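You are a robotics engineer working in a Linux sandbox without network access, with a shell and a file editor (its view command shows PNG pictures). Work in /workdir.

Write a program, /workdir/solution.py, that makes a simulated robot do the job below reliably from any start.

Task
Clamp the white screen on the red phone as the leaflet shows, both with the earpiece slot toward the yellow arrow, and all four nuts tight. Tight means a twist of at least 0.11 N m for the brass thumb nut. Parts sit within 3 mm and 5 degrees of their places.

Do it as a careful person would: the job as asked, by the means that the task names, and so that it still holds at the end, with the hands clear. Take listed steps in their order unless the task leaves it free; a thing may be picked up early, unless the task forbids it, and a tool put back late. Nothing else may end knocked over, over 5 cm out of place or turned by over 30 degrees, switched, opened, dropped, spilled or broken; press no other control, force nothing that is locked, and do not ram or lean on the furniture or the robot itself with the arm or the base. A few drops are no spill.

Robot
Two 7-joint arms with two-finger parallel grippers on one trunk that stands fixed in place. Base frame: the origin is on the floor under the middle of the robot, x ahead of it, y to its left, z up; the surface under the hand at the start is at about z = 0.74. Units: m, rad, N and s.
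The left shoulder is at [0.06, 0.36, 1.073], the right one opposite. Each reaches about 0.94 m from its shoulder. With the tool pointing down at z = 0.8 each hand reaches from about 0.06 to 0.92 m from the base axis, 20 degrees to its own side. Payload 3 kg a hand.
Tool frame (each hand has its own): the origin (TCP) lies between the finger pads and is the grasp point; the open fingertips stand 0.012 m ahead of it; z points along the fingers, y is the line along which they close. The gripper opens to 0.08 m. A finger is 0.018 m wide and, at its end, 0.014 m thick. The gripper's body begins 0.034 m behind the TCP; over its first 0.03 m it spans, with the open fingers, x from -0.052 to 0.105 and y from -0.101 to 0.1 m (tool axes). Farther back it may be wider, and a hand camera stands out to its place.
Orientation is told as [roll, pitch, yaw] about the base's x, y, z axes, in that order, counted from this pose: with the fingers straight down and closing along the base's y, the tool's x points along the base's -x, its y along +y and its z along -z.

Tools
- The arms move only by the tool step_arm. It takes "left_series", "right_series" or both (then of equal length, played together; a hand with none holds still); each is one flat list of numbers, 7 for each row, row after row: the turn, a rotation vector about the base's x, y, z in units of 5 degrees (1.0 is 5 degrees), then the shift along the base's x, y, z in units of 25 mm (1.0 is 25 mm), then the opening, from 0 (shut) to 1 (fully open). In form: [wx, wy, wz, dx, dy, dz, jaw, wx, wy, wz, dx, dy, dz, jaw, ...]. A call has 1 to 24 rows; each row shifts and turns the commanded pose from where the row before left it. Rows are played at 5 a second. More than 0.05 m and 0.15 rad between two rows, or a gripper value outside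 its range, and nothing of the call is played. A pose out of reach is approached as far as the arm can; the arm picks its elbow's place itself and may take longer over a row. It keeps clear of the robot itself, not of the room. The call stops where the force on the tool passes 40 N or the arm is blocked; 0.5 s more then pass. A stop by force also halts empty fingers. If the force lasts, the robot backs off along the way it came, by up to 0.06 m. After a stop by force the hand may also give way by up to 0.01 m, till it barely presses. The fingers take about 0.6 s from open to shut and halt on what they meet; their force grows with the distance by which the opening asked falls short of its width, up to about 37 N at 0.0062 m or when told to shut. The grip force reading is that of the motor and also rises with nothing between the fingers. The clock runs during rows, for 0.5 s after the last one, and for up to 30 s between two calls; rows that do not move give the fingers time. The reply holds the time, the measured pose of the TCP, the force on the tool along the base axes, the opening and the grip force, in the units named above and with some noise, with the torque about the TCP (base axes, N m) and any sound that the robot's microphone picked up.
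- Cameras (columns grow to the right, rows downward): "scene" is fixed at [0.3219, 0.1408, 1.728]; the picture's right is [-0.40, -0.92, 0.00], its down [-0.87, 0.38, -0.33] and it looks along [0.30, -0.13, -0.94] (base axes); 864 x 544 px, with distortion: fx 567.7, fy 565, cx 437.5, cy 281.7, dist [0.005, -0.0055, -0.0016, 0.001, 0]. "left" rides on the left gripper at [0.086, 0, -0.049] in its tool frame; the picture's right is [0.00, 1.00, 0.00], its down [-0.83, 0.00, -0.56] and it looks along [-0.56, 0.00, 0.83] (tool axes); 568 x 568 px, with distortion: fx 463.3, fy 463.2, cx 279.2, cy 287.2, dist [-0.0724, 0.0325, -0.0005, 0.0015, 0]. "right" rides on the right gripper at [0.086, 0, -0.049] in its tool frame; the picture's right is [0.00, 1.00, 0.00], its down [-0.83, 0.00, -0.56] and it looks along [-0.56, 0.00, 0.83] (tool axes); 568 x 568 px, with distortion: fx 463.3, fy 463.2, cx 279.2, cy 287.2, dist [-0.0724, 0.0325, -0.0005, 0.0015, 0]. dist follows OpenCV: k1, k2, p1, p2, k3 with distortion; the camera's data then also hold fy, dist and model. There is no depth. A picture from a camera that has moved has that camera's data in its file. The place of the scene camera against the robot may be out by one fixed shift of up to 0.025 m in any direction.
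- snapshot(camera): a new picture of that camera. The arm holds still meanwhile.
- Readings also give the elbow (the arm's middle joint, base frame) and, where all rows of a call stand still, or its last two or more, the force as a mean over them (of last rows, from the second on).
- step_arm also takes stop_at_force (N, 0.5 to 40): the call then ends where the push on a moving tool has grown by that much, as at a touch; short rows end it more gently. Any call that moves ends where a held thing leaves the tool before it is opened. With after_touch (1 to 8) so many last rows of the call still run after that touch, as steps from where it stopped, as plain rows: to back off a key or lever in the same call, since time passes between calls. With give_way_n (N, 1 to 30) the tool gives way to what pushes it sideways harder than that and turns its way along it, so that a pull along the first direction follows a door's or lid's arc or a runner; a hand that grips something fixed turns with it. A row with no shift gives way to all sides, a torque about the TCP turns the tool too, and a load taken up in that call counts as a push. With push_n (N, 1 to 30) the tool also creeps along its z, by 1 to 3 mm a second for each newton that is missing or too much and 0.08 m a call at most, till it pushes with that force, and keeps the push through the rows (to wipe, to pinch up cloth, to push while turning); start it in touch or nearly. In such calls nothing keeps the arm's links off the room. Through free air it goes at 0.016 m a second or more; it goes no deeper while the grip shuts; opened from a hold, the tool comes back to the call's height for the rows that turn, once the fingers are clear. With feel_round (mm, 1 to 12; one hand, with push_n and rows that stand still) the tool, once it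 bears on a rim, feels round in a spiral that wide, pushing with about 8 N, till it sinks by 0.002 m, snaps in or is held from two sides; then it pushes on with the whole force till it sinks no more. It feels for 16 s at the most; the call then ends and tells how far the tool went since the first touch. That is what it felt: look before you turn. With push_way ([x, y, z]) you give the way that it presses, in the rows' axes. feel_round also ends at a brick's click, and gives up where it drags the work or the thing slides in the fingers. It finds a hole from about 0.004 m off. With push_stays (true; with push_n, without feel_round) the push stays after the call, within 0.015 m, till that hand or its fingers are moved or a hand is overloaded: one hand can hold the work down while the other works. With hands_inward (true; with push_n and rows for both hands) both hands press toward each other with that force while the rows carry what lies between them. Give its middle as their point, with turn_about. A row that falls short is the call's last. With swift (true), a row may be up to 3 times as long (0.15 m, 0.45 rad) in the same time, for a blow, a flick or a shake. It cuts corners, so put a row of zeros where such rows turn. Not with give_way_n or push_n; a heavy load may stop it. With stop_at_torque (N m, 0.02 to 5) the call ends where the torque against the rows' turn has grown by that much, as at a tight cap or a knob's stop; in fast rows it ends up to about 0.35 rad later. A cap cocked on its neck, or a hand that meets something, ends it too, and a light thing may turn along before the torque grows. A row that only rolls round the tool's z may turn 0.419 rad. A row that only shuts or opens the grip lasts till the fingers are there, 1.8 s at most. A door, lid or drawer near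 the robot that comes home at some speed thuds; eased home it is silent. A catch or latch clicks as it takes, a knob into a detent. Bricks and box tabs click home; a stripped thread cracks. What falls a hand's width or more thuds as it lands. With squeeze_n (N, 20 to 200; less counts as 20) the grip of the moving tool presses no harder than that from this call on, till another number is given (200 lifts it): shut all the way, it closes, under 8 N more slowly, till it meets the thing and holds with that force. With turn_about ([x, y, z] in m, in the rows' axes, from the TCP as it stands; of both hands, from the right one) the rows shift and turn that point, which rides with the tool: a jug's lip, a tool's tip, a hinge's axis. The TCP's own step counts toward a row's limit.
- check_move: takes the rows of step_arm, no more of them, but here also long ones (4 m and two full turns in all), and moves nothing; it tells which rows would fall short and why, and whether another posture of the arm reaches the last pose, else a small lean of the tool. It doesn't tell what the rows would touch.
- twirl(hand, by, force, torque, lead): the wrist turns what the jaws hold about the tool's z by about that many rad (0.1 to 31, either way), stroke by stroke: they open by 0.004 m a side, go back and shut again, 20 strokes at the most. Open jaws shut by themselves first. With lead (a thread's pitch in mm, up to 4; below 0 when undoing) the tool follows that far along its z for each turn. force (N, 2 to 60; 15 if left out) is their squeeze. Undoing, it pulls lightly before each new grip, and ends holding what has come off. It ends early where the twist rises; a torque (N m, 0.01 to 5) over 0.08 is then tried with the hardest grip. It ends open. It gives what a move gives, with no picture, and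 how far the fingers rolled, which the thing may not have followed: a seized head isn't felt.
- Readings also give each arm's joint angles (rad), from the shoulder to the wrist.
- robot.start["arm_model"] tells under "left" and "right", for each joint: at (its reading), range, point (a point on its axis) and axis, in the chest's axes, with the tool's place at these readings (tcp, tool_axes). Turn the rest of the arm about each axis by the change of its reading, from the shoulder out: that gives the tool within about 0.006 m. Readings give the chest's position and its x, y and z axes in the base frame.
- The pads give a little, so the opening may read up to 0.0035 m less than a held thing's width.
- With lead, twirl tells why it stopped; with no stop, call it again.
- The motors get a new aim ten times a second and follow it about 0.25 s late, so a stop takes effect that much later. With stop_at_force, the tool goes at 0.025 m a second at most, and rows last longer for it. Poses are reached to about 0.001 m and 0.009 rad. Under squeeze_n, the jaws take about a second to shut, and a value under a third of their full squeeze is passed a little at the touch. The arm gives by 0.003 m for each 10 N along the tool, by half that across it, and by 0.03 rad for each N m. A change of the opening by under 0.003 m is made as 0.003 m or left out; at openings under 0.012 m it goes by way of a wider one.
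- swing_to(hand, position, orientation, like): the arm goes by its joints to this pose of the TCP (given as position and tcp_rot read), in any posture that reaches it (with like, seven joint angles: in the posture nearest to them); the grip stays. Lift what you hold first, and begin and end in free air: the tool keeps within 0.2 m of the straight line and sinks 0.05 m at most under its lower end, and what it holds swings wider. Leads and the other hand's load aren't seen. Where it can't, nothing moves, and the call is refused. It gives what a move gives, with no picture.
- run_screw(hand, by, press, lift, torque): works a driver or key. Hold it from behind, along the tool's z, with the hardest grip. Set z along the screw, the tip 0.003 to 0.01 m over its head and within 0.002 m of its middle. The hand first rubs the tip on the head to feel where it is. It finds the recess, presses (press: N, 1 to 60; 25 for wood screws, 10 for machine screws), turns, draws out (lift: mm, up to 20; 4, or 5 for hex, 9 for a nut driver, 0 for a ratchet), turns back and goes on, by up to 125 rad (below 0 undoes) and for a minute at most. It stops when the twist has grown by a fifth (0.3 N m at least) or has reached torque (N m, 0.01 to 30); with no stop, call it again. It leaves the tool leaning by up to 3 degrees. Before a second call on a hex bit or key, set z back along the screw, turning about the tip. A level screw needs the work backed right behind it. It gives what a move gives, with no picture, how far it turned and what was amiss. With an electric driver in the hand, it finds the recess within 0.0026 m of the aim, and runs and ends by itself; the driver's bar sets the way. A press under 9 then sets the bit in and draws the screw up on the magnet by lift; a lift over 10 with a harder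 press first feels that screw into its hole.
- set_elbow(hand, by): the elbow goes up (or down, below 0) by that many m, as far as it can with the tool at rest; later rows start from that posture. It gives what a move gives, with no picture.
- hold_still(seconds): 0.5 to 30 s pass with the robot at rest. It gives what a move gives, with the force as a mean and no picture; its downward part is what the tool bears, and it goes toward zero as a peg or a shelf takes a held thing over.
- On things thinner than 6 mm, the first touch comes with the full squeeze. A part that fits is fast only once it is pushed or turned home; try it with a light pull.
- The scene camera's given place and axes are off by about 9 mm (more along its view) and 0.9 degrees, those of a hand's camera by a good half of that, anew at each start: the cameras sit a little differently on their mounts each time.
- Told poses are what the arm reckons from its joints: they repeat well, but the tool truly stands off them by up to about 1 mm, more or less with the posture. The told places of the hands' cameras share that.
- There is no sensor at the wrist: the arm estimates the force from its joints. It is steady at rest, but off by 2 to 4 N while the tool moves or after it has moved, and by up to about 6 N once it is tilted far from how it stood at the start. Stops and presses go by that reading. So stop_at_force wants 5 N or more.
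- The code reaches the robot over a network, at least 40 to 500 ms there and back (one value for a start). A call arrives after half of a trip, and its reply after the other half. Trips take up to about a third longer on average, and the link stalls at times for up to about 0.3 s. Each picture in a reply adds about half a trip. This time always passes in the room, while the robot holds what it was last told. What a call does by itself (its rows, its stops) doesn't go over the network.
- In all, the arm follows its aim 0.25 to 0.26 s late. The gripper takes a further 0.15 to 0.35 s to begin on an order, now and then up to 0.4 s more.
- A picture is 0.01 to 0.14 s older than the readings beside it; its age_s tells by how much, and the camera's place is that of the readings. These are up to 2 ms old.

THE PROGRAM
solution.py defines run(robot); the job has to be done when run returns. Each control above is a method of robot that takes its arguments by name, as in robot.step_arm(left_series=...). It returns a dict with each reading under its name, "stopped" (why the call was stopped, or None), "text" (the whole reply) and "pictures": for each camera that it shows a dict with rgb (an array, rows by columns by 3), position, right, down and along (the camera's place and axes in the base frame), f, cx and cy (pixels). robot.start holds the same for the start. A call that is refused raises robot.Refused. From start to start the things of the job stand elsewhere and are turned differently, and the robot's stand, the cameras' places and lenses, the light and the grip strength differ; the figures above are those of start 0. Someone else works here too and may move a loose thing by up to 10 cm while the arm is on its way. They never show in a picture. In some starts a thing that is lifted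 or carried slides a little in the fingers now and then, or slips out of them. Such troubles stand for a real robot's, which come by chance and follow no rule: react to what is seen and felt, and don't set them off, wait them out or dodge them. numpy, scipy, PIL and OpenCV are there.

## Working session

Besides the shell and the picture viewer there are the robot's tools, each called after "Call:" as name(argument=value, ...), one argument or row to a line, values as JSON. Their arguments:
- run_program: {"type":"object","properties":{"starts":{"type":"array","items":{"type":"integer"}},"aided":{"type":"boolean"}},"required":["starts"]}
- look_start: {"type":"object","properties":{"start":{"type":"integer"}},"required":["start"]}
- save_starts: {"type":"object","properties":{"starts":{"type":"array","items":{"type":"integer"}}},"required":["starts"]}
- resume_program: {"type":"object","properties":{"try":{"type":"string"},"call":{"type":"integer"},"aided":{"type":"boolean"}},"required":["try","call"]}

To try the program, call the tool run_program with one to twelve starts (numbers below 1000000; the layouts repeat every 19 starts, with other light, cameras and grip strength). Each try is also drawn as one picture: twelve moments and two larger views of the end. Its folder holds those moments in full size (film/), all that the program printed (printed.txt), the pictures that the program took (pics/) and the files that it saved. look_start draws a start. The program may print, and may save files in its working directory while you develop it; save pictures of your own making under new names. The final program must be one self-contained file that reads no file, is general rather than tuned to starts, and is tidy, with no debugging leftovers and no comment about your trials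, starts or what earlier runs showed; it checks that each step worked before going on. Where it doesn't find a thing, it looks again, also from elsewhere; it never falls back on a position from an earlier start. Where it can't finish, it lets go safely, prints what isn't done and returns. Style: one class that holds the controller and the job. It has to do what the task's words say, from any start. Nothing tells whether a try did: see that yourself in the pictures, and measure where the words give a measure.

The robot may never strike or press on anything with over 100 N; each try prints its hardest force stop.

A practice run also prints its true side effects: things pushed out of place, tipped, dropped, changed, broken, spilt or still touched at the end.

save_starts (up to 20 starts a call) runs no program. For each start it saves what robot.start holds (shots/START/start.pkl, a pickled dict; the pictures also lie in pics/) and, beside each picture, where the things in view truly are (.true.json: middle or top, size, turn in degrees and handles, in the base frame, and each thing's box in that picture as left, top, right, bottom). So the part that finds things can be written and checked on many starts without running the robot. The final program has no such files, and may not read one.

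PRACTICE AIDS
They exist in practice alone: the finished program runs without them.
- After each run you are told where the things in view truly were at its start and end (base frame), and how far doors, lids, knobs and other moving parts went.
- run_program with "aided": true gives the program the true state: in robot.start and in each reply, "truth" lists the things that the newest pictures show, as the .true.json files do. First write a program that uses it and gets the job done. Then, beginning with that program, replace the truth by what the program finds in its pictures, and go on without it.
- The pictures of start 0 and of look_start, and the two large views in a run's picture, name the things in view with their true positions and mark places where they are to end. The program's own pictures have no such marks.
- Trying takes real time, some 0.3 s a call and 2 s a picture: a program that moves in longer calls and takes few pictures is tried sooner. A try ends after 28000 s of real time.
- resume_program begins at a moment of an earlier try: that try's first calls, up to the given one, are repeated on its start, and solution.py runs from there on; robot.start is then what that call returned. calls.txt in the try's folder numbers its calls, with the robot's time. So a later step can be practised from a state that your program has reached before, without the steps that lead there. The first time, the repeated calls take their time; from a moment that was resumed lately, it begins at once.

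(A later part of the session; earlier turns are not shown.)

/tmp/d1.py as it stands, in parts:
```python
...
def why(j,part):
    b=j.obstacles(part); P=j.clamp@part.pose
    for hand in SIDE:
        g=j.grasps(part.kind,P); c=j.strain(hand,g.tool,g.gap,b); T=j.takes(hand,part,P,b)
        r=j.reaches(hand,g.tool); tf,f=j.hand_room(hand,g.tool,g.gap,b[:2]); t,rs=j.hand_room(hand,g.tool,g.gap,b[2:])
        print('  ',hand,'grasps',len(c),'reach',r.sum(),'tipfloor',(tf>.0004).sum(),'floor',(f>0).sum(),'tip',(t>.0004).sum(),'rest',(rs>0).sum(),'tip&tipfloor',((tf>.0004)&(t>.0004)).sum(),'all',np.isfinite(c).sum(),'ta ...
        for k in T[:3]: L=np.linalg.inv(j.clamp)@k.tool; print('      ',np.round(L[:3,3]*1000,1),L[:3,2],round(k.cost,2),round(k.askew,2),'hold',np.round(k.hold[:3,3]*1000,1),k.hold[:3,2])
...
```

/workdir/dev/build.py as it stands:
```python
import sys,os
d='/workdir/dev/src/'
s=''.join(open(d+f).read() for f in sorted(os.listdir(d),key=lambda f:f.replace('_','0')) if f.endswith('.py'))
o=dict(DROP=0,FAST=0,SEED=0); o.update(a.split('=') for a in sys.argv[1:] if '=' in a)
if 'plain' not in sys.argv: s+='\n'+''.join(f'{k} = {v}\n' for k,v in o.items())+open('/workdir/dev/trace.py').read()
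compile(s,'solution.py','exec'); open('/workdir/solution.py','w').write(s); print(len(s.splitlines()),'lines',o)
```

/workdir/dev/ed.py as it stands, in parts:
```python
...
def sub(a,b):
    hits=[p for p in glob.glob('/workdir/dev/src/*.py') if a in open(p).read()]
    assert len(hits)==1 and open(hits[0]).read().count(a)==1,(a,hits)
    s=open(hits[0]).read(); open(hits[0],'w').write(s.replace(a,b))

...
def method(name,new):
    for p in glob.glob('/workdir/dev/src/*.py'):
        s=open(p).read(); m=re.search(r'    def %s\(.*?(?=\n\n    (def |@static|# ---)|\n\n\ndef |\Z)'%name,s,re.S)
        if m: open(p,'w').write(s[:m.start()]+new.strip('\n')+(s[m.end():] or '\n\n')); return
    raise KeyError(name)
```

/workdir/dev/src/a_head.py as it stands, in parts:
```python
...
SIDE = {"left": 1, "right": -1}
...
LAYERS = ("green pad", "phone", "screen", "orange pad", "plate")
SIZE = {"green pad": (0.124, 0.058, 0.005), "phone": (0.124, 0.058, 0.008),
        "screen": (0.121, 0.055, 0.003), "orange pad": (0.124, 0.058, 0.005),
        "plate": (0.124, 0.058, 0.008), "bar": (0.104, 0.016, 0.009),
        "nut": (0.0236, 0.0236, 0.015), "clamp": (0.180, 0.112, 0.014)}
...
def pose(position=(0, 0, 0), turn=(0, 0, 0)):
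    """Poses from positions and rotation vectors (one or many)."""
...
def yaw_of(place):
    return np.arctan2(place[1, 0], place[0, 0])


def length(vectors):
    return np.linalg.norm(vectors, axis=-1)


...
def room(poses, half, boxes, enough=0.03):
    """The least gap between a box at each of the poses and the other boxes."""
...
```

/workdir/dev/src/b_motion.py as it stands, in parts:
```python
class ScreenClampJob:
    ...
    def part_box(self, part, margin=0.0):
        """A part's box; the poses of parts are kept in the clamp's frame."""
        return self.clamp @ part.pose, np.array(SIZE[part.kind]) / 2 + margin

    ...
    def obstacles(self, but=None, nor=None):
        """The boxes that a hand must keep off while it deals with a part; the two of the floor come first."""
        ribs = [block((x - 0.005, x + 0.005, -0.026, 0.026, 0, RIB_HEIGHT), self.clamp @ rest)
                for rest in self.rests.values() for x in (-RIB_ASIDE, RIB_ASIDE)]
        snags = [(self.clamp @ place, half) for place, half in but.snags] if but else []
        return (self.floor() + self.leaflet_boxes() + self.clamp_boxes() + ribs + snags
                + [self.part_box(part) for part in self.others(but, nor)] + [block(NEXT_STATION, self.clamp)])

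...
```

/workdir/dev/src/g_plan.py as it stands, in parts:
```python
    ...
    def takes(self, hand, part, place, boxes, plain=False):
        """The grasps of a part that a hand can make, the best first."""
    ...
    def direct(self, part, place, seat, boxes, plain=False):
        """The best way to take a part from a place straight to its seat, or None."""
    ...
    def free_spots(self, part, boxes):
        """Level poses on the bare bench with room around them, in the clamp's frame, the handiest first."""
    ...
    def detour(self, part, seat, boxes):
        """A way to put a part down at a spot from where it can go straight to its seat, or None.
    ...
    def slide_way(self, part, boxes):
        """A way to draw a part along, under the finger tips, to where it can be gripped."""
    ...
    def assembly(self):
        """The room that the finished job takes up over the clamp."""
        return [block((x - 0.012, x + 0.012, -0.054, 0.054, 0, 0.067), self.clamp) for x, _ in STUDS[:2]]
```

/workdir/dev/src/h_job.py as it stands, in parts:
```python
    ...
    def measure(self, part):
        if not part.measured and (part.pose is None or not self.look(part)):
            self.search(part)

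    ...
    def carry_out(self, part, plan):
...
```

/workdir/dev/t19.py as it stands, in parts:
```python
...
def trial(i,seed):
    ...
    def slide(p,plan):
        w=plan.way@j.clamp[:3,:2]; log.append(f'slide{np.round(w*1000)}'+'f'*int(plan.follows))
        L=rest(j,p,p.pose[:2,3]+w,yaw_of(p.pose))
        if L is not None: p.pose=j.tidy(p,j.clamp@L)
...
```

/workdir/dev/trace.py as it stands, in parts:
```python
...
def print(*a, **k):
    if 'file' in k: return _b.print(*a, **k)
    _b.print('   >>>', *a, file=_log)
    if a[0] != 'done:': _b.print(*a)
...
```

```bash
cd /workdir && cat dev/src/e_spot* dev/src/f_measure*
```

```text
    def spot(self, view, kind, centre, half, boxes, count=1):
        """Search a level patch for a kind of thing; returns the best (score, pose) pairs."""
        cell = 0.002
        xs, ys = (np.arange(-h, h, cell) for h in half)
        grid = centre + np.stack([*np.meshgrid(xs, ys), np.zeros((len(ys), len(xs)))], -1)
        tints = self.colours(view, grid) @ TO_TINTS
        hidden = blocked(self.eye(view)[:3, 3], grid.reshape(-1, 3), view.fingers + boxes)
        valid = np.isfinite(tints).all(2) & ~hidden.reshape(grid.shape[:2])
        if valid.sum() < 100:
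            return []
        tints = np.where(valid[..., None], tints - np.median(tints[valid], 0), 0).astype("f4") * stress_of(kind)
        if kind == "bar":
            filled = np.where(valid, tints[..., 0], -2).astype("f4")
            tints[..., 0] = -cv2.morphologyEx(filled, cv2.MORPH_BLACKHAT, np.ones((17, 17))) * valid
        size, border = np.array(SIZE[kind][:2]) / 2, 0.025 if kind == "clamp" else 0.009
        extent = int(length(size + border) / cell) + 1
        x, y = np.meshgrid(*[np.arange(-extent, extent + 1) * cell] * 2)
        best, yaws = np.zeros(valid.shape), np.zeros(valid.shape)
        for yaw in np.arange(1 if kind == "nut" else 24) * np.pi / 24:
            pattern, window = template(kind, x * np.cos(yaw) + y * np.sin(yaw), y * np.cos(yaw) - x * np.sin(yaw), border)
            match = sum(cv2.filter2D(tints[..., c], -1, pattern[..., c]) for c in range(3))
            energy = (cv2.filter2D(dot(tints, tints), -1, window)
                      - np.sum(cv2.filter2D(tints, -1, window) ** 2, 2) / window.sum())
            power = np.sum(pattern ** 2)
            score = valid * match / np.sqrt(power * (np.maximum(energy, 0) + 0.04 * power))
            yaws[score > best] = yaw
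            best = np.maximum(best, score)
        found = []
        for _ in range(count):
            at = np.unravel_index(np.argmax(best), best.shape)
            place = pose(grid[at], yaws[at] * UP)
            found.append((best[at], place))
            local = np.abs(carried(np.linalg.inv(place), grid)[..., :2])
            best = best * np.any(local > size + (0.8 * size[0], 0.006), -1)
        return found

    def home_in(self, kind, hit, views):
        """From a hit in the first view: the pose, at any height and lean, whose colours all views match best."""
        half = np.array(SIZE[kind][:2]) / 2 + 0.008
        x, y = (self.chance.uniform(-1, 1, (400, 2)) * half).T
        pattern, window = template(kind, x, y, 0.008)
        pattern, points = pattern[window > 0], np.stack([x, y, 0 * x])[:, window > 0]
        power = np.mean(pattern ** 2)
        lean = {"nut": (0, 0, 0), "bar": (0, 0.25, 0.12)}.get(kind, (0.25, 0.2, 0.15))
        spread = np.diag(np.array([0.005, 0.005, 0.005, *lean]) ** 2)
        sight = unit(hit[:3, 3] - self.eye(views[0])[:3, 3])
        spread[:3, :3] += 0.02 ** 2 * np.outer(sight, sight)
        mean = np.zeros(6)
        for count in (1500,) * 3 + (500,) * 9:
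            steps = self.chance.multivariate_normal(mean, spread, count)
            places = shifted(hit @ pose(turn=steps[:, 3:]), steps[:, :3])
            grid = (places[:, :3, :3] @ points + places[:, :3, 3:]).transpose(0, 2, 1)
            score = 0
            for view in views:
                tints = self.colours(view, grid) @ TO_TINTS * stress_of(kind)
                tints = np.nan_to_num(tints - np.nan_to_num(tints).sum(1, keepdims=True)
                                      / (np.isfinite(tints).sum(1, keepdims=True) + 1e-6))
                score += np.mean(tints * pattern, (1, 2)) / np.sqrt(power * (np.mean(tints ** 2, (1, 2)) + 0.04 * power))
            best = steps[np.argsort(-score)[:40]]
            mean, spread = best.mean(0), 0.8 * np.cov(best.T) + 0.25 * spread
        return shifted(hit @ pose(turn=mean[3:]), mean[:3]) @ pose(-0.4 * SIZE[kind][2] * UP)

    def likeness(self, kind, place, views, boxes):
        """1 if all views show the colours of a kind of part at a pose; less if one is blind to it or they don't."""
        inner = np.array(SIZE[kind]) / 2 * ((0.9, 0.85, 1) if kind in LAYERS else (0.7, 0.4, 0))
        points = carried(place, inner * list(product(np.linspace(-1, 1, 24), np.linspace(-1, 1, 9), (1,))))
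        shown = []
        for view in views:
            tints = (self.colours(view, points[None])[0] - view.grey) @ TO_TINTS
            shown.append(tints[np.isfinite(tints).all(1) & ~blocked(self.eye(view)[:3, 3], points, view.fingers + boxes)])
        light, red, yellow = np.vstack(shown).T
        if len(light) < 40:
            return 0.5
        shares = np.mean([(red < -0.2) & (yellow > 0.1), (red > 0) & (yellow > 0.4),
                          (light < -0.17) & (np.abs(red) < 0.17) & (np.abs(yellow) < 0.22)], 1)
        least, most = SHARES[kind]
        if np.any((shares < least) | (shares > most)):
            return 0.5
        return 1.0 if min(map(len, shown)) > 30 else 0.7

    def front_forward(self, kind, place, views):
        """The pose, turned end for end if the views show the thing's front at its back."""
        if kind not in FRONT_MARK:
            return place
        x, tint = FRONT_MARK[kind]
        top = SIZE[kind][2] * (1 if kind == "clamp" else 0.5)
        patch = list(product((-0.002, -0.001, 0, 0.001, 0.002), (-0.004, -0.002, 0, 0.002, 0.004)))
        points = carried(place, [[(end * x + dx, dy, top) for dx, dy in patch] for end in (1, -1)])
        marks = np.array([self.colours(view, points) @ TO_TINTS @ tint for view in views])
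        marks = np.sort(marks)[..., -len(patch) // 3:].mean(2)
        return place if np.nansum(marks[:, 0] - marks[:, 1]) >= 0 else place @ pose(turn=np.pi * UP)

    # ----------------------------------------------------------- finding things

    @staticmethod
    def stances(kind, place):
        """The ways that a kind of part may lie near a level pose."""
        if kind == "nut":
            leaning = [pose(turn=way * UP) @ pose(turn=(0, tilt, 0))
                       for tilt in (0.7, np.pi / 2, np.pi - 0.7) for way in np.arange(10) * np.pi / 5]
            return [place @ turn for turn in (np.eye(4), pose(turn=(0, np.pi, 0)), *leaning)]
        if kind == "bar":
            return [place @ pose((0, aside, 0), turn) for aside in (0, -0.004, 0.004, -0.008, 0.008)
                    for turn in ((0, 0, 0), (np.pi / 2, 0, 0), (0.4, 0, 0), (-0.4, 0, 0), (0, 0.2, 0), (0, -0.2, 0))]
        return [place @ pose(turn=end * UP) @ pose(turn=turn) for end in (0, np.pi)[:1 + (kind in FRONT_MARK)]
                for turn in ((0, 0, 0), (0.3, 0, 0), (-0.3, 0, 0), (0, 0.2, 0), (0, -0.2, 0))]

    def identify(self, part, guesses, views):
        """The best fit of a lying part to two views, from several first guesses."""
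        kind, boxes, solids = part.kind, self.screens(part), self.obstacles(part)

        def fitted(guess, reaches, leeway=(0.15, 0.15, 0.1, 0.006, 0.006, 0.006)):
            place, support = self.fit(kind, guess, views, leeway, reaches, boxes)
            points = carried(np.linalg.inv(self.clamp) @ place, self.outlines[kind][:, 0])
            sunk = max(np.max(self.floor_height(points) - points[:, 2]),
                       -room(place[None], np.array(SIZE[kind]) / 2, self.leaflet_boxes())[0] - 0.004)
            afloat = gap_under(kind, place, solids) if kind in self.rests or kind not in LAYERS else 0
            support -= 30 * np.clip(max(sunk, afloat) - 0.003, 0, 0.005)
            return place, support * self.likeness(kind, place, views, boxes)

        schedules = [(0.003, 0.002, 0.001), (0.006, 0.004, 0.003, 0.002, 0.001)][:1 if kind == "nut" else 2]
        fits = sorted((fitted(*start) for start in product(guesses, schedules)), key=lambda fit: -fit[1])
        fits = [fitted(place, (0.002, 0.001, 0.001)) for place, _ in fits[:3]]
        for flat in [laid_flat(kind, place, solids, 0.0075) for place, _ in fits]:
            if flat is not None:
                fits.append(fitted(flat, (0.003, 0.002, 0.001, 0.001), (0.003, 0.003, 0.1, 0.006, 0.006, 0.0003)))
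        place, support = max(fits, key=lambda fit: fit[1])
        return self.front_forward(kind, place, views), support

    def tidy(self, part, place):
        """A fitted pose in the clamp's frame, right side up, and level where it lies on a level surface."""
        if part.kind == "nut":
            axis = place[:3, 2]
            yaw = yaw_of(self.clamp) if abs(axis[2]) > 0.993 else np.arctan2(axis[1], axis[0])
            tilt = np.pi * (axis[2] < 0) if abs(axis[2]) > 0.993 else angle_between(axis, UP)
            place = pose(place[:3, 3], yaw * UP) @ pose(turn=(0, tilt, 0))
        elif place[2, 2] < 0:
            place = place @ pose(turn=(np.pi, 0, 0))
        flat = laid_flat(part.kind, place, self.obstacles(part), 0.0028)
        return np.linalg.inv(self.clamp) @ (place if flat is None else flat)

    def locate(self, part, views):
        """Where the views show a part near its last place: its pose and how well it fits."""
        kind, last = part.kind, self.clamp @ part.pose
        best = self.identify(part, [last], views)
        if best[1] > SURE + 0.1 and part.measured:
            return best
        floor = self.clamp[2, 3] + (0.006 if kind == "bar" else 0.011)

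        def merit(fit):
            return fit[1] - length(fit[0][:3, 3] - last[:3, 3])

        for height in (floor, floor + 0.022, floor + 0.044, floor + 0.058):
            near, tried = np.array([*last[:2, 3], height]), []
            found = [(*hit, pair) for pair in (views, views[::-1])
                     for hit in self.spot(pair[0], kind, near, (0.14, 0.14), self.screens(part, 0.004), 2)]
            for score, place, pair in sorted(found, key=lambda hit: -hit[0]):
                if score > 0.3 and all(length(place[:3, 3] - other) > 0.006 for other in tried):
                    tried.append(place[:3, 3])
                    fit = self.identify(part, self.stances(kind, shifted(place, -0.003 * UP)), views)
                    if fit[1] < SURE + 0.1:
                        guesses = self.stances(kind, self.home_in(kind, place, pair))
                        fit = max(fit, self.identify(part, guesses, views), key=lambda fit: fit[1])
                    best = max(best, fit, key=merit)
            if merit(best) > SURE:
                break
        if kind == "nut" and best[1] > LIKELY:
            best = max(best, self.identify(part, self.stances(kind, pose(best[0][:3, 3])), views), key=lambda fit: fit[1])
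        return best

    def glance(self, target, distance, earlier=(), but=None):
        """A picture of the target with the working hand's camera, or with the other's if it is too far."""
        for hand in sorted(SIDE, key=lambda hand: (hand != self.hand, -SIDE[hand] * target[1])):
            goal = self.viewpoint(hand, target, distance, earlier, but)
            if goal is not None:
                self.use(hand)
                return self.picture_from(goal)
        return None

    def look(self, part):
        """Measure a part from two sides; False if it isn't near its last place."""
        views = []
        for distance in (0.22, 0.19, 0.27, 0.22, 0.19):
            target = (self.clamp @ part.pose)[:3, 3]
            view = self.glance(target, distance, views, part)
            if view is None:
                continue
            views.append(view)
            if len(views) > 1:
                place, support = self.locate(part, views[-2:])
                if support > LIKELY:
                    part.pose = self.tidy(part, place)
                part.measured = support > SURE - 0.03 * (len(views) - 2) and length(place[:3, 3] - target) < 0.035
                if part.measured:
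                    return True
                if len(views) > 2 and support < LIKELY:
                    break
        return False

    def candidates(self, view, kind, centre, half, but=None):
        """Likely places of a kind of part in one wide view, the best first, in the clamp's frame."""
        boxes, found = self.screens(but, 0.004), []
        centre = np.array([*centre[:2], self.clamp[2, 3] + (0.006 if kind == "bar" else 0.011)])
        for score, place in self.spot(view, kind, centre, half, boxes, COUNT[kind] + 3):
            place, support = self.fit(kind, shifted(place, -0.002 * UP), [view], (1e-4, 1e-4, 0.1, 0.01, 0.01, 0.002),
                                      (0.005, 0.004, 0.003, 0.002), boxes)
            place = self.front_forward(kind, place, [view])
            if score > 0.3 and support > (0.35 if kind == "bar" else 0.2):
                score *= support * self.likeness(kind, place, [view], boxes) ** 2
                found.append((score, np.linalg.inv(self.clamp) @ place))
        return [place for _, place in sorted(found, key=lambda hit: -hit[0])]

    def overview(self):
        if self.hand:
            self.park(self.hand)
        return self.picture("scene")

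    def likely_places(self, part):
        """Where a lost part may be: as seen from above, on top of the clamp, and as the hands' cameras see it."""
        yield from self.candidates(self.overview(), part.kind, carried(self.clamp, (0, -0.06, 0)), (0.33, 0.44), part)[:2]
        yield pose(STACK_TOP * UP)
        for y, x in product((0.05, -0.2), (0.25, 0.0, -0.25)):
            stop = carried(self.clamp, (x, y, 0))
            view = self.glance(stop, 0.36)
            if view:
                yield from self.candidates(view, part.kind, stop, (0.2, 0.2), part)[:2]

    def search(self, part):
        """Look for a part all over the bench."""
        part.pose = None
        for place in self.likely_places(part):
            part.pose, part.measured = place, False
            if self.look(part):
                return
            part.pose = None
        raise LookupError(f"the {part.kind} is not to be found")

    def clamp_in(self, view, centre, half):
        """The clamp's pose as one view shows it, or None."""
        fits = []
        for _, place in self.spot(view, "clamp", centre, half, [], 3):
            place = place @ pose(-SIZE["clamp"][2] * UP, np.pi * (place[:3, 1] @ place[:3, 3] < 0) * UP)
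            sight = unit(place[:3, 3] - self.eye(view)[:3, 3])
            fits += [self.fit("clamp", shifted(place, depth * sight + along * place[:3, 0]), [view],
                              (1e-4, 1e-4, 0.1, 0.01, 0.01, 0.01), (0.008, 0.006, 0.004, 0.003, 0.002, 0.002), [])
                     for depth, along in product((-0.028, -0.014, 0, 0.014, 0.028), (-0.009, 0, 0.009))]
        place, support = max(fits, key=lambda fit: fit[1], default=(None, 0))
        return place if support > LIKELY else None

    def find_clamp(self, scene):
        """A first place for the clamp: from the scene camera, else from above with the hands' cameras."""
        level = TABLE_HEIGHT + BOARD_THICKNESS
        middle = np.array([0.68, 0.0, level + SIZE["clamp"][2]])
        place = self.clamp_in(scene, middle, (0.3, 0.45))
        for y in (0.1, -0.1, 0.3, -0.3):
            if place is None:
                self.use("left" if y > 0 else "right")
                self.free_move(shifted(heading(0.0), (0.55, y, 1.05)))
                place = self.clamp_in(self.picture(), middle, (0.3, 0.45))
        if place is None:
            raise LookupError("the clamp is not to be found")
        self.clamp = pose((*place[:2, 3], level), turn_of(place))

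    def feel_height(self):
        """Touch the bed of the empty clamp, if the hand gets there; returns the close views taken on the way."""
        tools = shifted(heading(yaw_of(self.clamp) + np.arange(4) * np.pi / 2),
                        carried(self.clamp, (0, 0, SIZE["clamp"][2] + TIP + 0.0004)))
        cost = self.strain(self.hand, tools, 0.02, self.obstacles(), -0.002)
        if np.isinf(cost.min()):
            return []
        tool, self.gap[self.hand] = tools[np.argmin(cost)], 0.02
        self.travel(shifted(tool, 0.035 * UP))
        view = self.picture()
        height = self.lower(tool, 0.015)
        if self.state["stopped"]:
            self.clamp = shifted(self.clamp, height * UP)
        self.rise()
        return [view]

    def fit_clamp(self, views):
        """Correct the clamp's place and the hand camera's together; False if the views don't bear them out."""
        lens = self.lens[self.hand]
        for aside, along, depth in product((0, -0.01, 0.01), (0, -0.01, 0.01), (0, -0.012, 0.012, -0.024, 0.024)):
            self.lens[self.hand] = lens @ pose(depth * UP)
            fitted, support = self.fit("clamp", self.clamp @ pose((along, aside, 0)), views,
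                                       (1e-5, 1e-5, 0.05, 0.01, 0.01, 1e-6),
                                       (0.014, 0.012, 0.009, 0.006, 0.004, 0.003, 0.002, 0.001, 0.001), [],
                                       (0.02, 0.02, 0.02, 0.008, 0.008, 0.012))
            if support > SURE:
                self.clamp = self.clamp_for[self.hand] = pose(fitted[:3, 3], yaw_of(fitted) * UP)
                self.arrow = turn_of(np.linalg.inv(fitted) @ self.front_forward("clamp", fitted, views))
                return True
        self.lens[self.hand] = lens
        return False

    def calibrate(self, hand):
        """Look at the clamp from all round: that gives its place for this arm and the camera's on the hand."""
        self.use(hand)
        views, place = [], None
        for distance in (0.27, 0.22, 0.22, 0.22, 0.22, 0.3, 0.25, 0.2):
            goal = self.viewpoint(hand, carried(self.clamp, (0, 0, 0.02)), distance, views)
            if goal is None:
                continue
            views.append(self.picture_from(goal))
            if place is None:
                place = self.clamp_in(views[-1], carried(self.clamp, (0, 0, SIZE["clamp"][2])), (0.16, 0.16))
                self.clamp = self.clamp if place is None else pose((*place[:2, 3], self.clamp[2, 3]), turn_of(place))
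            if len(views) >= 5 and self.fit_clamp(views) and self.fit_clamp(views + self.feel_height()):
                return
        raise LookupError(f"the {hand} camera gets no good view of the clamp")

    def follow_clamp(self):
        """See whether the clamp has been nudged on the bench; if so, its seats and what is in them go along."""
        views = []
        for _ in range(2):
            views += filter(None, [self.glance(carried(self.clamp @ self.nudge, 0.02 * UP), 0.25, views)])
        if len(views) < 2:
            return
        before = self.clamp @ self.nudge
        place, support = self.fit("clamp", before, views, (1e-5, 1e-5, 0.1, 0.01, 0.01, 1e-6),
                                  (0.01, 0.006, 0.004, 0.003, 0.002, 0.001, 0.001),
                                  [self.part_box(part) for part in self.others()])
        moved = np.linalg.inv(before) @ place
        if support > SURE and length(moved[:2, 3]) + 0.06 * abs(yaw_of(moved)) > 0.001:
            change = self.nudge @ moved @ np.linalg.inv(self.nudge)
            self.nudge = change @ self.nudge
            for part in self.parts:
                if part.seat is not None:
                    part.pose = change @ part.pose

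    def survey(self):
        """Find the clamp, correct all three cameras on it, and take stock of the parts."""
        for hand in SIDE:
            self.park(hand)
        scene = self.picture("scene")
        self.find_clamp(scene)
        for hand in sorted(SIDE, key=lambda hand: -SIDE[hand] * self.clamp[1, 3]):
            self.calibrate(hand)
        place = self.clamp_in(scene, carried(self.clamp, (0, 0, SIZE["clamp"][2])), (0.16, 0.16))
        if place is not None:
            eye = self.eye(scene)
            self.lens["scene"] = np.linalg.inv(eye) @ self.clamp @ np.linalg.inv(place) @ eye
        self.take_stock(scene)

    def note_rest(self, layer):
        """Each layer starts out on two ribs, which stay behind."""
        self.rests[layer.kind] = pose((*layer.pose[:2, 3], 0), yaw_of(layer.pose) * UP)

    def take_stock(self, scene):
        """Note where the parts lie. The layers get a close look, since from afar a glare can make them look alike."""
        for kind in ("green pad", "orange pad", "phone", "screen", "plate", "bar", "nut"):
            places = self.candidates(scene, kind, carried(self.clamp, (0, -0.05, 0)), (0.29, 0.42))
            for place in (places + [None] * COUNT[kind])[:COUNT[kind]]:
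                self.parts.append(SimpleNamespace(kind=kind, pose=place, hold=None, measured=False, seat=None,
                                                  snags=[], drift=0.0))
        layers = [part for part in self.parts if part.kind in LAYERS and part.pose is not None]
        for layer in sorted(layers, key=lambda layer: SIDE[self.hand] * layer.pose[0, 3]):
            self.note_rest(layer)
            self.use("left" if (self.clamp @ layer.pose)[1, 3] > 0 else "right")
            if not self.look(layer):
                layer.pose = None
                del self.rests[layer.kind]
        for part in self.parts:
            if part.pose is None:
                self.search(part)
            if part.kind in LAYERS:
                self.note_rest(part)
```

```bash
cd /workdir && cat dev/t19.py dev/trace.py dev/show.py dev/ed.py; cat /tmp/d1.py; ls /workdir /workdir/runs 2>/dev/null | head -60
```

```text
# coverage of the planner for dropped layers: python3 dev/t19.py SEED N [only]
exec(open('/workdir/dev/t8.py').read().split("def sim(")[0])
from scipy.optimize import linprog
def tops(j,pts,boxes):
    H=np.full(len(pts),-1.)
    for f,h in boxes:
        s=(np.c_[pts,np.full(len(pts),1.2)]-f[:3,3])@f[:3,:3]; w=-f[2,:3]+1e-12
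        a,b=(-h-s)/w,(h-s)/w; e,l=np.minimum(a,b).max(1),np.maximum(a,b).min(1)
        H=np.where(e<l,np.maximum(H,1.2-e),H)
    return H
def rest(j,part,xy,yaw):
    h=np.array(SIZE[part.kind])/2; boxes=j.obstacles(part); P=j.clamp@pose((*xy,0),yaw*UP)
    u,v=[x.ravel() for x in np.meshgrid(np.linspace(-h[0],h[0],63),np.linspace(-h[1],h[1],30))]
    H=tops(j,carried(P,np.c_[u,v,0*u])[:,:2],boxes[:2]+boxes[4:])
    r=linprog([1,0,0],A_ub=-np.c_[0*u+1,u,v],b_ub=-H,bounds=[(None,None)]*3).x
    n=unit(np.array([-r[1],-r[2],1])); Q=pose((*P[:2,3],r[0]),yaw_of(P)*UP)@pose(turn=swing(UP,n))@pose(h[2]*UP)
    if n[2]<.8 or room(Q[None],h,boxes[2:4])[0]<0: return None
    return np.linalg.inv(j.clamp)@Q
def drop(j,part,rng,start,path):
    while 1:
        k=rng.integers(len(path)-1); t=rng.random(); xy=path[k]*(1-t)+path[k+1]*t+rng.normal(size=2)*.012
        L=rest(j,part,xy,start+rng.normal()*.25)
        if L is not None: return L
def trial(i,seed):
    rng=np.random.default_rng([seed,i]); s=int(rng.integers(19)); j=setup(s); log=[]; kind=LAYERS[rng.integers(5)]
    for p in j.parts:
        if p.kind in LAYERS[:LAYERS.index(kind)]: p.seat=0; p.pose=j.seat_of(p.kind,0)
    part=j.loose(kind)[0]; a=part.pose[:2,3]; g=np.array([np.sign(a[0])*.16,0]); j.hand='left' if a[0]<0 else 'right'
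    path=[a,g,g*0] if kind!='plate' else [a,np.array([-.15,-.23]),np.array([-.16,0]),g*0]
    if rng.random()<.5: path=path[:2]
    L=part.pose=drop(j,part,rng,0.,path); L=part.pose=j.tidy(part,j.clamp@L)
    head=f"#{i} L{s} {kind} at {np.round(L[:3,3]*1000)} yaw{np.degrees(yaw_of(L)):.0f} n{np.round(L[:2,2],2)}"
    j.use=lambda h: setattr(j,'hand',h); j.measure=lambda p: None
    def carry(p,plan):
        j.hand=plan.take.hand; g=plan.goal.local; L=g.pose.copy()
        log.append(('' if p is part else p.kind+':')+('seat' if g.seat is not None else 'put')+f'({plan.cost:.0f})')
        if g.seat is None:
            if p.kind in LAYERS and rng.random()<.15: L=drop(j,p,rng,yaw_of(p.pose),[p.pose[:2,3],L[:2,3]]); log.append('slip')
            else: L=pose((*L[:2,3],j.floor_height(L[:3,3])+SIZE[p.kind][2]/2),yaw_of(L)*UP)
        p.pose=L; p.seat=g.seat
    def slide(p,plan):
        w=plan.way@j.clamp[:3,:2]; log.append(f'slide{np.round(w*1000)}'+'f'*int(plan.follows))
        L=rest(j,p,p.pose[:2,3]+w,yaw_of(p.pose))
        if L is not None: p.pose=j.tidy(p,j.clamp@L)
    j.slide=slide; j.carry_out=carry; j.seated=lambda p: True
    t0=time.process_time(); fails=0
    for j.attempts in range(1,13):
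        try:
            if part.seat is None: j.advance(kind)
        except RuntimeError as e: log.append('x')
    print('ok  ' if part.seat is not None else 'FAIL',head,' '.join(log),f'{time.process_time()-t0:.0f}s',flush=True); return j,part
if __name__=='__main__':
    for i in map(int,sys.argv[3:]) if sys.argv[3:] else range(int(sys.argv[2])): trial(i,int(sys.argv[1]))


# ---- development tracing (not part of the final program)
import pickle as _pk, time as _tm, traceback as _tb
np.set_printoptions(precision=4, suppress=True, linewidth=200)
_log = open('trace.txt', 'w', buffering=1); _depth = [0]; _shots = []
def _P(j, T, local=True):
    if T is None: return 'None'
    L = np.linalg.inv(j.clamp) @ T if local and j.clamp is not None else T
    return f"{np.round(L[:3,3]*1000,1).tolist()} yaw{np.degrees(np.arctan2(L[1,0],L[0,0])):.1f} " + (f"z{np.round(L[:3,2],2).tolist()}" if abs(L[2,2]) < .9998 else '')
def _say(j, *a): print(f"{j.state['t']:7.1f}", '  ' * _depth[0], *a, file=_log)
def _st(j):
    h = j.hand
    return '' if not h else f"{h} tool {_P(j, j.tool())} gap {j.state[h+'_finger_gap']} F{j.state[h+'_ft_force']} {(j.state.get('stopped') or '').replace('the force on the tool changed by as much as was asked', 'TOUCH').replace('the twist at the wrist rose to the torque asked for', 'TWIST').split('; the commanded')[0].split('hand): ')[-1]}"
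def _wrap(name, pre=None, post=None):
    f = getattr(ScreenClampJob, name)
    def g(j, *a, **k):
        if pre: _say(j, name, pre(j, *a, **k))
        _depth[0] += 1
        try: r = f(j, *a, **k)
        except Exception as e:
            _depth[0] -= 1
            if not getattr(e, '_told', 0):
                _say(j, name, 'RAISED', repr(e), _st(j)); e._told = 1
                if type(e) not in (RuntimeError, LookupError): _tb.print_exc(file=_log); _b.print('BUG', repr(e))
            raise
        _depth[0] -= 1
        if post: _say(j, name, '->', post(j, r, *a, **k))
        return r
    setattr(ScreenClampJob, name, g)
_wrap('calibrate', None, lambda j, r, h: f"{h} {_P(j, j.clamp, False)} lens {np.round(j.lens[h][:3,3]*1000,1)}")
_wrap('survey', None, lambda j, r: ''.join(f"\n            {p.kind} {_P(j, p.pose, False)}" for p in j.parts))
_wrap('advance', lambda j, k: f'======== {k} {j.free_seats(k)}')
_wrap('follow_clamp', None, lambda j, r: _P(j, j.nudge, False))
_wrap('run_further', None, lambda j, r, n, s: f'{r} {s}') if 0 else None
_wrap('locate', None, lambda j, r, p, v: f"{p.kind} {_P(j, r[0])} sup {r[1]:.2f} pics {[x.number for x in v]}" + _true(j, p.kind, r[0]))
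_wrap('feel_height', None, lambda j, r: f"{j.clamp[2,3]*1000:.1f} {len(r)}")
_wrap('unwind', lambda j: j.reading('joint angles'), lambda j, r: j.reading('joint angles'))
_wrap('search', lambda j, p: p.kind)
_wrap('make_room', lambda j, p: p.kind)
_wrap('slide', lambda j, p, plan: f"{np.round(plan.way @ j.clamp[:3,:3]*1000)} follows {plan.follows} tool {_P(j, plan.tool)}", lambda j, r, *a: _st(j))
_wrap('carry_out', lambda j, p, plan: f"{p.kind} {plan.take.hand} cost {plan.cost:.2f} take {_P(j, plan.take.tool)} gap {plan.take.gap:.3f} skew {plan.take.askew:.2f} goal {_P(j, plan.goal.local.pose, False)} seat {plan.goal.local.seat}")
_wrap('pick', None, lambda j, r, p, t: _st(j) + ' hold ' + _P(j, p.hold, False))
_wrap('check_hold', None, lambda j, r: _P(j, j.held.hold, False))
_wrap('lower', None, lambda j, r, *a, **k: f"{r*1000:.1f} " + _st(j))
_wrap('twirl', None, lambda j, r, *a: f"{a} {r} strokes {j.state.get('strokes')} j7 {j.reading('joint angles')[6]} " + _st(j))
_wrap('let_go', lambda j, p: _P(j, j.tool() @ j.held.hold))
_wrap('seated', None, lambda j, r, p: f"{r} {p.kind}")
_wrap('recover', lambda j: _st(j))
_wrap('set_gap', None, lambda j, r, g, **k: f"{g:.3f}: gap {j.reading('finger_gap')} force {j.reading('finger_force')}")
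def _fit(j, kind, guess, views, leeway, reaches, boxes, *a):
    r = _fit0(j, kind, guess, views, leeway, reaches, boxes, *a)
    import sys
    who = sys._getframe(1).f_code.co_name
    if who in ('pick', 'seated', 'check_hold', 'follow_clamp'):
        d = np.linalg.inv(guess) @ r[0]
        if who != 'check_hold' or r[1] > _best[0]: _say(j, 'fit', who, kind, f"moved {np.round(d[:3,3]*1000,1)} {np.round(np.degrees(turn_of(d)),1)} sup {r[1]:.2f} pic {views[0].number}")
        _best[0] = max(_best[0], r[1])
        _shots.append(dict(who=who, kind=kind, guess=guess, place=r[0], sup=r[1], number=views[0].number))
    return r
_fit0 = ScreenClampJob.fit; ScreenClampJob.fit = _fit; _best = [0]; _views = []
def _picture(j, camera=None):
    v = _picture0(j, camera); v.number = len(_views); _best[0] = 0
    _views.append(dict(camera=v.camera, shot={**v.shot, 'rgb': cv2.imencode('.jpg', v.shot['rgb'], [1, 96])[1]}, gap=j.state.get(v.camera + '_finger_gap', .08), t=j.state['t'], clamp=j.clamp, lens=dict(j.lens),
                       joints=j.state.get(v.camera + '_joint angles'), parts=[dict(vars(p)) for p in j.parts], rests=dict(j.rests), nudge=j.nudge, truth=_truth[0]))
    return v
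_picture0 = ScreenClampJob.picture; ScreenClampJob.picture = _picture
_rng = np.random.default_rng(int(__import__('re').search(r'start(\d+)', __import__('os').getcwd() + ' start0').group(1)) + SEED); _drop = [None]; _truth = [[]]
def _pick(j, part, take):
    _drop[0] = None; _pick0(j, part, take)
    part.drops = getattr(part, 'drops', 0)
    if _rng.random() < DROP * (.3 if part.kind in LAYERS else 1) / (1 + part.drops) ** 2.5: _drop[0] = j.state['t'] + _rng.uniform(.3, 6.5)
_pick0 = ScreenClampJob.pick; ScreenClampJob.pick = _pick
class _Opener:
    def __init__(s, robot, jaw): s.robot, s.jaw = robot, jaw
    def step_arm(s, **k):
        (name, rows), = k.items(); rows = list(rows)
        rows[-1] = rows[-8] = s.jaw
        return s.robot.step_arm(**{name: rows})
def _play(j, tools, **o):
    if j.held and _drop[0] is not None and not o and j.gap[j.hand] == 0:
        k = max(int((_drop[0] - j.state['t']) / .2), 0)
        if k < min(len(tools), 22):
            _drop[0] = None; part, robot = j.held, j.robot; part.drops += 1
            rows = np.concatenate([tools, tools[-1:], tools[-1:]])[:k + 2]
            j.robot, j.held = _Opener(robot, min((j.reading('finger_gap') + .014) / .08, 1)), None
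            _play0(j, rows); j.robot, j.held = robot, part
            _say(j, 'DROPPED', part.kind, _st(j)); j.lose_held()
    r = _play0(j, tools, **o)
    if r and 'stop_at_force' not in o: _say(j, 'PLAY', o, r, _st(j))
    return r
_play0 = ScreenClampJob.play; ScreenClampJob.play = _play
import builtins as _b
def print(*a, **k):
    if 'file' in k: return _b.print(*a, **k)
    _b.print('   >>>', *a, file=_log)
    if a[0] != 'done:': _b.print(*a)
_NAMES = {'green rubber pad':'green pad','red phone body':'phone','white phone screen':'screen','orange rubber pad':'orange pad','aluminium pressure plate':'plate','black clamp bar':'bar','brass thumb nut':'nut'}
def _true(j, kind, T):
    c = [t for t in _truth[0] if _NAMES.get(t['name']) == kind]
    if not c: return ''
    t = min(c, key=lambda t: length(np.array(t['centre']) - T[:3, 3]))
    return f" TRUE {np.round(carried(np.linalg.inv(j.clamp), t['centre'])*1000).astype(int).tolist()} yaw{t['yaw']} tilt{t['tilt']}"
class _Spy:
    def __init__(s, robot): s._r = robot
    def __getattr__(s, n): return getattr(s._r, n)
    def snapshot(s, **k):
        r = s._r.snapshot(**k); t = r.get('truth') or []
        _truth[0] = t.get('things', []) if isinstance(t, dict) else t
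        return r
if FAST:
    def _run_down(j, nut): j.twirl(3, SNUG, 15); j.rise(); nut.pose = shifted(nut.pose, .005 * UP)
    _seated0 = ScreenClampJob.seated
    ScreenClampJob.run_down = _run_down; ScreenClampJob.tighten = lambda j: None
    ScreenClampJob.seated = lambda j, p: p.kind == 'nut' or _seated0(j, p)
def _twist(j, nut, torque):
    if _truth[0]: j.picture()
    before = _true(j, 'nut', j.clamp @ nut.pose); r = _twist0(j, nut, torque)
    if _truth[0]: j.picture(); _say(j, 'nut before', before, 'after', _true(j, 'nut', j.clamp @ nut.pose))
    return r
_twist0 = ScreenClampJob.twist; ScreenClampJob.twist = _twist
def run(robot):
    j = ScreenClampJob(_Spy(robot))
    try: j.run()
    except Exception: _tb.print_exc(file=_log); raise
    finally:
        _pk.dump(dict(views=_views, fits=_shots, mount=j.mount), open('views.pkl', 'wb'))
        _b.print('end t', j.state['t'], 'cpu', round(_tm.process_time()))
exec(open('/workdir/dev/off.py').read())
def load(run):
    D=pickle.load(open(f'/workdir/runs/{run}/views.pkl','rb')); j=job(); j.mount=D['mount']; return j,D
def get(j,D,n):
    d=dict(D['views'][n]); d['shot']={**d['shot'],'rgb':cv2.imdecode(d['shot']['rgb'],1)}; j.lens=dict(d['lens']); j.clamp=d['clamp']; j.nudge=d.get('nudge',np.eye(4)); j.parts=[SimpleNamespace(**{'snags':[],'drift':0.,**p}) for p in d['parts']]; j.rests=d.get('rests',{}); j.rests=j.rests if isinstance(j.rests,dict) else dict(zip(('green pad','orange pad','screen','phone','plate'),j.rests))
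    return view(j,d)
def full(j,v,kind=None,T=None,T2=None,boxes=[]):
    im=v.shot['rgb'][:,:,::-1].copy()
    for P,col in ((T2,(255,0,0)),(T,(0,0,255))):
        if P is None: continue
        f=j.edges(v,kind,P,.001,boxes); u,w=j.pixels(v,f.points)
        for a,b,k in zip(u,w,f.weight): cv2.circle(im,(int(round(a*8)),int(round(b*8))),9,col if k>0 else (0,255,255),-1,cv2.LINE_AA,3)
    return im
if __name__=='__main__':
    j,D=load(sys.argv[1]); ims=[]
    for n in map(int,sys.argv[2:]):
        v=get(j,D,n); F=[f for f in D['fits'] if f['number']==n]; f=max(F,key=lambda f:f['sup']) if F else None
        im=full(j,v,f['kind'],f['place']) if f else full(j,v)
        cv2.putText(im,f"{n} {f['who']+' %.2f'%f['sup'] if f else ''}",(5,20),0,.7,(255,255,0),2); ims.append(im)
    mont(ims,'/workdir/dev/m1.png',min(len(ims),3),1 if len(ims)<4 else .8)
import glob
def sub(a,b):
    hits=[p for p in glob.glob('/workdir/dev/src/*.py') if a in open(p).read()]
    assert len(hits)==1 and open(hits[0]).read().count(a)==1,(a,hits)
    s=open(hits[0]).read(); open(hits[0],'w').write(s.replace(a,b))

import re
def method(name,new):
    for p in glob.glob('/workdir/dev/src/*.py'):
        s=open(p).read(); m=re.search(r'    def %s\(.*?(?=\n\n    (def |@static|# ---)|\n\n\ndef |\Z)'%name,s,re.S)
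        if m: open(p,'w').write(s[:m.start()]+new.strip('\n')+(s[m.end():] or '\n\n')); return
    raise KeyError(name)
exec(open('/workdir/dev/t19.py').read().split("if __name__")[0].replace("for j.attempts in range(1,13)","for j.attempts in ()"))
def why(j,part):
    b=j.obstacles(part); P=j.clamp@part.pose
    for hand in SIDE:
        g=j.grasps(part.kind,P); c=j.strain(hand,g.tool,g.gap,b); T=j.takes(hand,part,P,b)
        r=j.reaches(hand,g.tool); tf,f=j.hand_room(hand,g.tool,g.gap,b[:2]); t,rs=j.hand_room(hand,g.tool,g.gap,b[2:])
        print('  ',hand,'grasps',len(c),'reach',r.sum(),'tipfloor',(tf>.0004).sum(),'floor',(f>0).sum(),'tip',(t>.0004).sum(),'rest',(rs>0).sum(),'tip&tipfloor',((tf>.0004)&(t>.0004)).sum(),'all',np.isfinite(c).sum(),'takes',len(T), 'best tf',np.round(1000*tf[(t>.0004)&(rs>0)&(f>0)&r].max(initial=-1),2))
        for k in T[:3]: L=np.linalg.inv(j.clamp)@k.tool; print('      ',np.round(L[:3,3]*1000,1),L[:3,2],round(k.cost,2),round(k.askew,2),'hold',np.round(k.hold[:3,3]*1000,1),k.hold[:3,2])
for seed,i in ((1,45),(1,60),(1,79),(1,121),(1,128),(2,26),(2,77)):
    j,part=trial(i,seed); why(j,part)
exec(open('/workdir/dev/show.py').read().split("if __name__")[0].split('\n',1)[1])
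j,D=load('021_start112'); get(j,D,41); j.hand='left'; part=[p for p in j.parts if p.kind=='screen'][0]; print(part.pose); why(j,part)
/workdir:
dev
pics
runs
shots
solution.py
start0

/workdir/runs:
002_start0
003_start0
005_start1
005_start13
005_start2
006_start0
007_start0
008_start0
009_start1
009_start13
009_start18
009_start2
009_start4
010_start1
010_start13
010_start2
010_start4
011_start1
011_start13
011_start2
011_start4
012_start0
013_start0
014_start1
014_start13
014_start18
014_start2
014_start4
014_start8
015_start1
015_start11
015_start12
015_start13
015_start14
015_start16
015_start18
015_start2
015_start3
015_start5
015_start7
015_start8
016_start23
016_start24
016_start26
016_start27
016_start29
016_start3
016_start30
016_start32
016_start35
016_start37
```

```bash
cd /workdir && cp -r dev/src dev/src_021 && cat > /tmp/e1.py <<'E'
import sys; sys.path.insert(0,'/workdir/dev')
from ed import sub, method
sub('''        for turn, drop in product(turns, (0, 0.003, 0.006, 0.01) if kind == "nut" and tilted > 0.3 else (0, 0.003)):''',
    '''        for turn, drop in product(turns, (0, 0.003, 0.006, 0.01, 0.013)[:2 if tilted < 0.1 else 4 if kind == "nut" else 5]):''')
sub('''    def detour(self, part, seat, boxes):''','''    def detour(self, part, seat, boxes, keep_off=()):''')
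sub('''        later, spots = boxes + self.assembly(), self.free_spots(part, boxes)[:400]''',
    '''        later, spots = boxes + self.assembly(), self.free_spots(part, boxes + list(keep_off))[:400]''')
method('make_room','''
    def make_room(self, part, seat):
        """Where a part can't be taken as it lies: slide it clear, or put aside a loose neighbour that is in the way."""
        plan = self.slide_way(part, self.obstacles(part))
        if plan:
            return self.slide(part, plan)
        others = [other for other in self.others(part) if other.seat is None]
        for other in sorted(others, key=lambda other: length(other.pose[:2, 3] - part.pose[:2, 3]))[:3]:
            if self.plan(part, seat, other) or self.slide_way(part, self.obstacles(part, other)):
                self.measure(other)
                plan = self.detour(other, 0, self.obstacles(other), [self.part_box(part, 0.03)])
                if plan:
                    return self.carry_out(other, plan)
        plan = self.attempts > 4 and self.slide_way(part, self.obstacles(part), True)
        if plan:
            return self.slide(part, plan)
        part.measured, part.snags = False, []
        raise RuntimeError(f"the hands can't get at the {part.kind}")
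''')
method('plan','''
    def plan(self, part, seat, without=None):
        boxes = self.obstacles(part, without)
        return self.direct(part, self.clamp @ part.pose, seat, boxes) or self.detour(part, seat, boxes)
''')
sub("return self.make_room(part)","return self.make_room(part, seats[0])")
sub("self.make_room(nut)","self.make_room(nut, 0)")
sub('''    def slide_way(self, part, boxes):
        """A way to draw a part along, under the finger tips, to where it can be gripped."""''','''    def slide_way(self, part, boxes, anywhere=False):
        """A way to draw a part along, under the finger tips, to where it can be gripped, or just to another place."""''')
sub('''            ease = min((take.cost for hand in SIDE for take in self.takes(hand, part, end, boxes)[:1]), default=np.inf)
            for hand in SIDE if ease < 2.5 else ():''','''            ease = min((take.cost for hand in SIDE for take in self.takes(hand, part, end, boxes)[:1]), default=12.0)
            for hand in SIDE if ease < 2.5 or anywhere else ():''')
E
python3 /tmp/e1.py && sed -i "s/_wrap('make_room', lambda j, p: p.kind)/_wrap('make_room', lambda j, p, s: p.kind)/" dev/trace.py && python3 dev/build.py && cat dev/off.py | head -40; cat dev/t8.py | head -40; grep -n "make_room\|detour" dev/t*.py; (python3 dev/t19.py 1 0 45 60 79 121 128 & python3 dev/t19.py 2 0 26 77; wait)
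```

```text
1897 lines {'DROP': 0, 'FAST': 0, 'SEED': 0}
import pickle,sys,os,time
sys.path.insert(0,'/workdir/dev')
from mont import mont
import truth
def source():
    d='/workdir/dev/src/'
    return ''.join(open(d+f).read() for f in sorted(os.listdir(d),key=lambda f:f.replace('_','0')) if f.endswith('.py'))
exec(compile(source(),'job','exec'))
np.set_printoptions(precision=4,suppress=True,linewidth=170)
class Fake:
    def __init__(s): s.start=pickle.load(open('/workdir/shots/0/start.pkl','rb'))
    def snapshot(s,camera): return {'pictures':{camera:s.shot}}
def job():
    j=ScreenClampJob(Fake()); return j
def view(j,d):
    j.robot.shot=d['shot']; j.state=dict(j.state); j.state[d['camera']+'_finger_gap']=d.get('gap',.08); return j.picture(d['camera'])
def draw(j,v,kind,T,boxes=[],half=None,im=None,col=(0,0,255),size=300):
    f=j.edges(v,kind,T,.001,boxes); u,w=j.pixels(v,f.points[f.weight>0])
    im=v.shot['rgb'][:,:,::-1].copy()
    cu,cw=(u.min()+u.max())/2,(w.min()+w.max())/2; half=half or max(np.ptp(u),np.ptp(w))/2+15
    s=size/2/half; M=np.array([[s,0,size/2-s*cu],[0,s,size/2-s*cw]])
    im=cv2.warpAffine(im,M,(size,size),flags=cv2.INTER_CUBIC)
    for a,b in zip(u,w): cv2.circle(im,(int(round((s*a+M[0,2])*8)),int(round((s*b+M[1,2])*8))),8,col,-1,cv2.LINE_AA,3)
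    return im
def ortho(j,v,T,hx,hy,z,res):
    X,Y=np.meshgrid(np.arange(-hx,hx,res),np.arange(hy,-hy,-res))
    u,w=j.pixels(v,carried(T,np.stack([X,Y,0*X+z],-1)))
    return cv2.remap(v.shot['rgb'],u,w,cv2.INTER_CUBIC)[:,:,::-1].copy()
exec(open('/workdir/dev/off.py').read())
import resource
def setup(s):
    j=job(); c,T=truth.layout(s); C0=pose((c[0],c[1],.746),(0,0,-np.pi/2)); j.clamp=C0
    for t in T:
        k=t['kind']; P=pose(t['centre'],(0,0,np.radians(t['yaw']+(90 if k=='bar' else 0)))); L=np.linalg.inv(C0)@P
        if t['tilt']:
            a=np.radians(t['tilt'])
            if k=='nut':
                out=(0,-1,0) if abs(L[1,3]+.17)<abs(abs(L[0,3])-.34) else (np.sign(L[0,3]),0,0)
                L=pose(L[:3,3],np.cross(UP,out)*a)
            else: L=max((L@pose(turn=(g*a,0,0)) for g in (1,-1)),key=lambda Q: room((C0@Q)[None],np.array(SIZE[k])/2,j.floor())[0])
        p=SimpleNamespace(kind=k,measured=True,seat=None,hold=None,pose=L,snags=[]); j.parts.append(p)
        if k in LAYERS: j.note_rest(p)
        p.pose=j.tidy(p,C0@L)
    return j
def desc(j,plan):
    t=plan.take; a=j.posture(t.hand,t.tool); g=plan.goal.local
    return f"{t.hand[0]} c{plan.cost:.1f} lean{np.degrees(length(a.lean)):.0f} sl{1000*np.abs(np.linalg.inv(t.hold)[0,3]):.0f} sk{np.degrees(t.askew):.0f} gap{1000*t.gap:.0f}"+('' if g.seat is not None else f" ->{np.round(g.pose[:2,3],2)} t{np.degrees(angle_between(g.pose[:3,2],UP)):.0f}")
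def sim(s):
    j=setup(s); log=[]
    j.use=lambda h: setattr(j,'hand',h); j.measure=lambda p: None
    def carry(part,plan):
        j.hand=plan.take.hand; g=plan.goal.local
        if g.seat is None or plan.cost>1.0: log.append(part.kind+' '+str(np.round(part.pose[:2,3],2))+' '+desc(j,plan))
        L=g.pose.copy()
        if g.seat is None:
            tilt=angle_between(L[:3,2],UP)
            if tilt>.05 and not(part.kind=='nut' and tilt>1): L=pose((*L[:2,3],j.floor_height(L[:3,3])+SIZE[part.kind][2]/2),np.arctan2(L[1,0],L[0,0])*UP)
        part.pose=L; part.seat=g.seat
    def slide(part,plan):
        log.append(f'slide {part.kind} {plan.hand} {plan.way} lean {j.posture(plan.hand,plan.tool).lean}'); part.pose=np.linalg.inv(j.clamp)@shifted(j.clamp@part.pose,plan.way)
    j.slide=slide; j.carry_out=carry; j.seated=lambda p: True; j.recover=lambda: None
    t0=time.time()
    try:
        j.free_the_nuts(); log.append('|')
        for k in COUNT: j.install(k)
    except LookupError as e: log.append('FAIL '+str(e))
    print(s,round(time.time()-t0),resource.getrusage(0).ru_maxrss//1000,'MB'); 
    for l in log: print('    ',l)
dev/trace.py:40:_wrap('make_room', lambda j, p, s: p.kind)
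ok   #45 L2 screen at [-187.  -75.    8.] yaw-3 n[0.01 0.22] put(5) seat(0) 1s
ok   #26 L8 screen at [-164.  -41.    8.] yaw-20 n[-0.08 -0.23] put(6) seat(0) 1s
ok   #60 L5 screen at [-167.  -43.    8.] yaw-9 n[-0.04 -0.23] put(5) slip seat(1) 1s
ok   #79 L5 screen at [-184.  -72.    7.] yaw-4 n[0.01 0.21] put(5) seat(0) 1s
ok   #77 L17 phone at [189. -84.  12.] yaw-2 n[0.   0.25] orange pad:put(1) put(1) seat(0) 1s
ok   #121 L3 green pad at [-189.   21.    9.] yaw-4 n[-0.   0.2] plate:put(1) put(1) seat(1) 1s
FAIL #128 L13 phone at [200. -77.  11.] yaw-5 n[0.   0.19] x x x x x x x x x x x x 7s
```

```bash
cd /workdir && cat > /tmp/d2.py <<'E'
exec(open('/tmp/d1.py').read().split("for seed,i in")[0])
j,part=trial(128,1); why(j,part)
for p in j.parts: print(p.kind,p.seat,np.round(p.pose[:3,3]*1000),round(np.degrees(yaw_of(p.pose))))
b=j.obstacles(part); place=j.clamp@part.pose; half=np.array(SIZE[part.kind])/2
print('room',room(place[None],half,b[2:]),room(place[None],half,b[:2]))
for o in j.others(part):
    if o.seat is None and o.kind in LAYERS:
        print(o.kind, bool(j.plan(part,0,o)), bool(j.slide_way(part,j.obstacles(part,o))), [len(j.takes(h,o,j.clamp@o.pose,j.obstacles(o))) for h in SIDE], bool(j.slide_way(o,j.obstacles(o))))
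E
python3 /tmp/d2.py
```

```text
FAIL #128 L13 phone at [200. -77.  11.] yaw-5 n[0.   0.19]  0s
   left grasps 1470 reach 501 tipfloor 977 floor 1470 tip 0 rest 1389 tip&tipfloor 0 all 0 takes 0 best tf -1000.0
   right grasps 1470 reach 747 tipfloor 977 floor 1470 tip 0 rest 1389 tip&tipfloor 0 all 0 takes 0 best tf -1000.0
green pad 0 [ 0.  0. 16.] 0
phone None [200. -77.  11.] -5
screen None [-205. -110.    9.] 0
orange pad None [205. -10.  10.] 0
plate None [-205.   90.   12.] 0
bar None [166.  54.   4.] 3
bar None [ 284. -180.    2.] -2
nut None [-108.   99.    7.] 0
nut None [ -98. -218.    1.] 0
nut None [  11. -100.    7.] 0
nut None [286. 100.   7.] 0
room [-0.] [0.0001]
screen False False [300, 114] True
orange pad True False [0, 0] True
plate False False [114, 0] True
```

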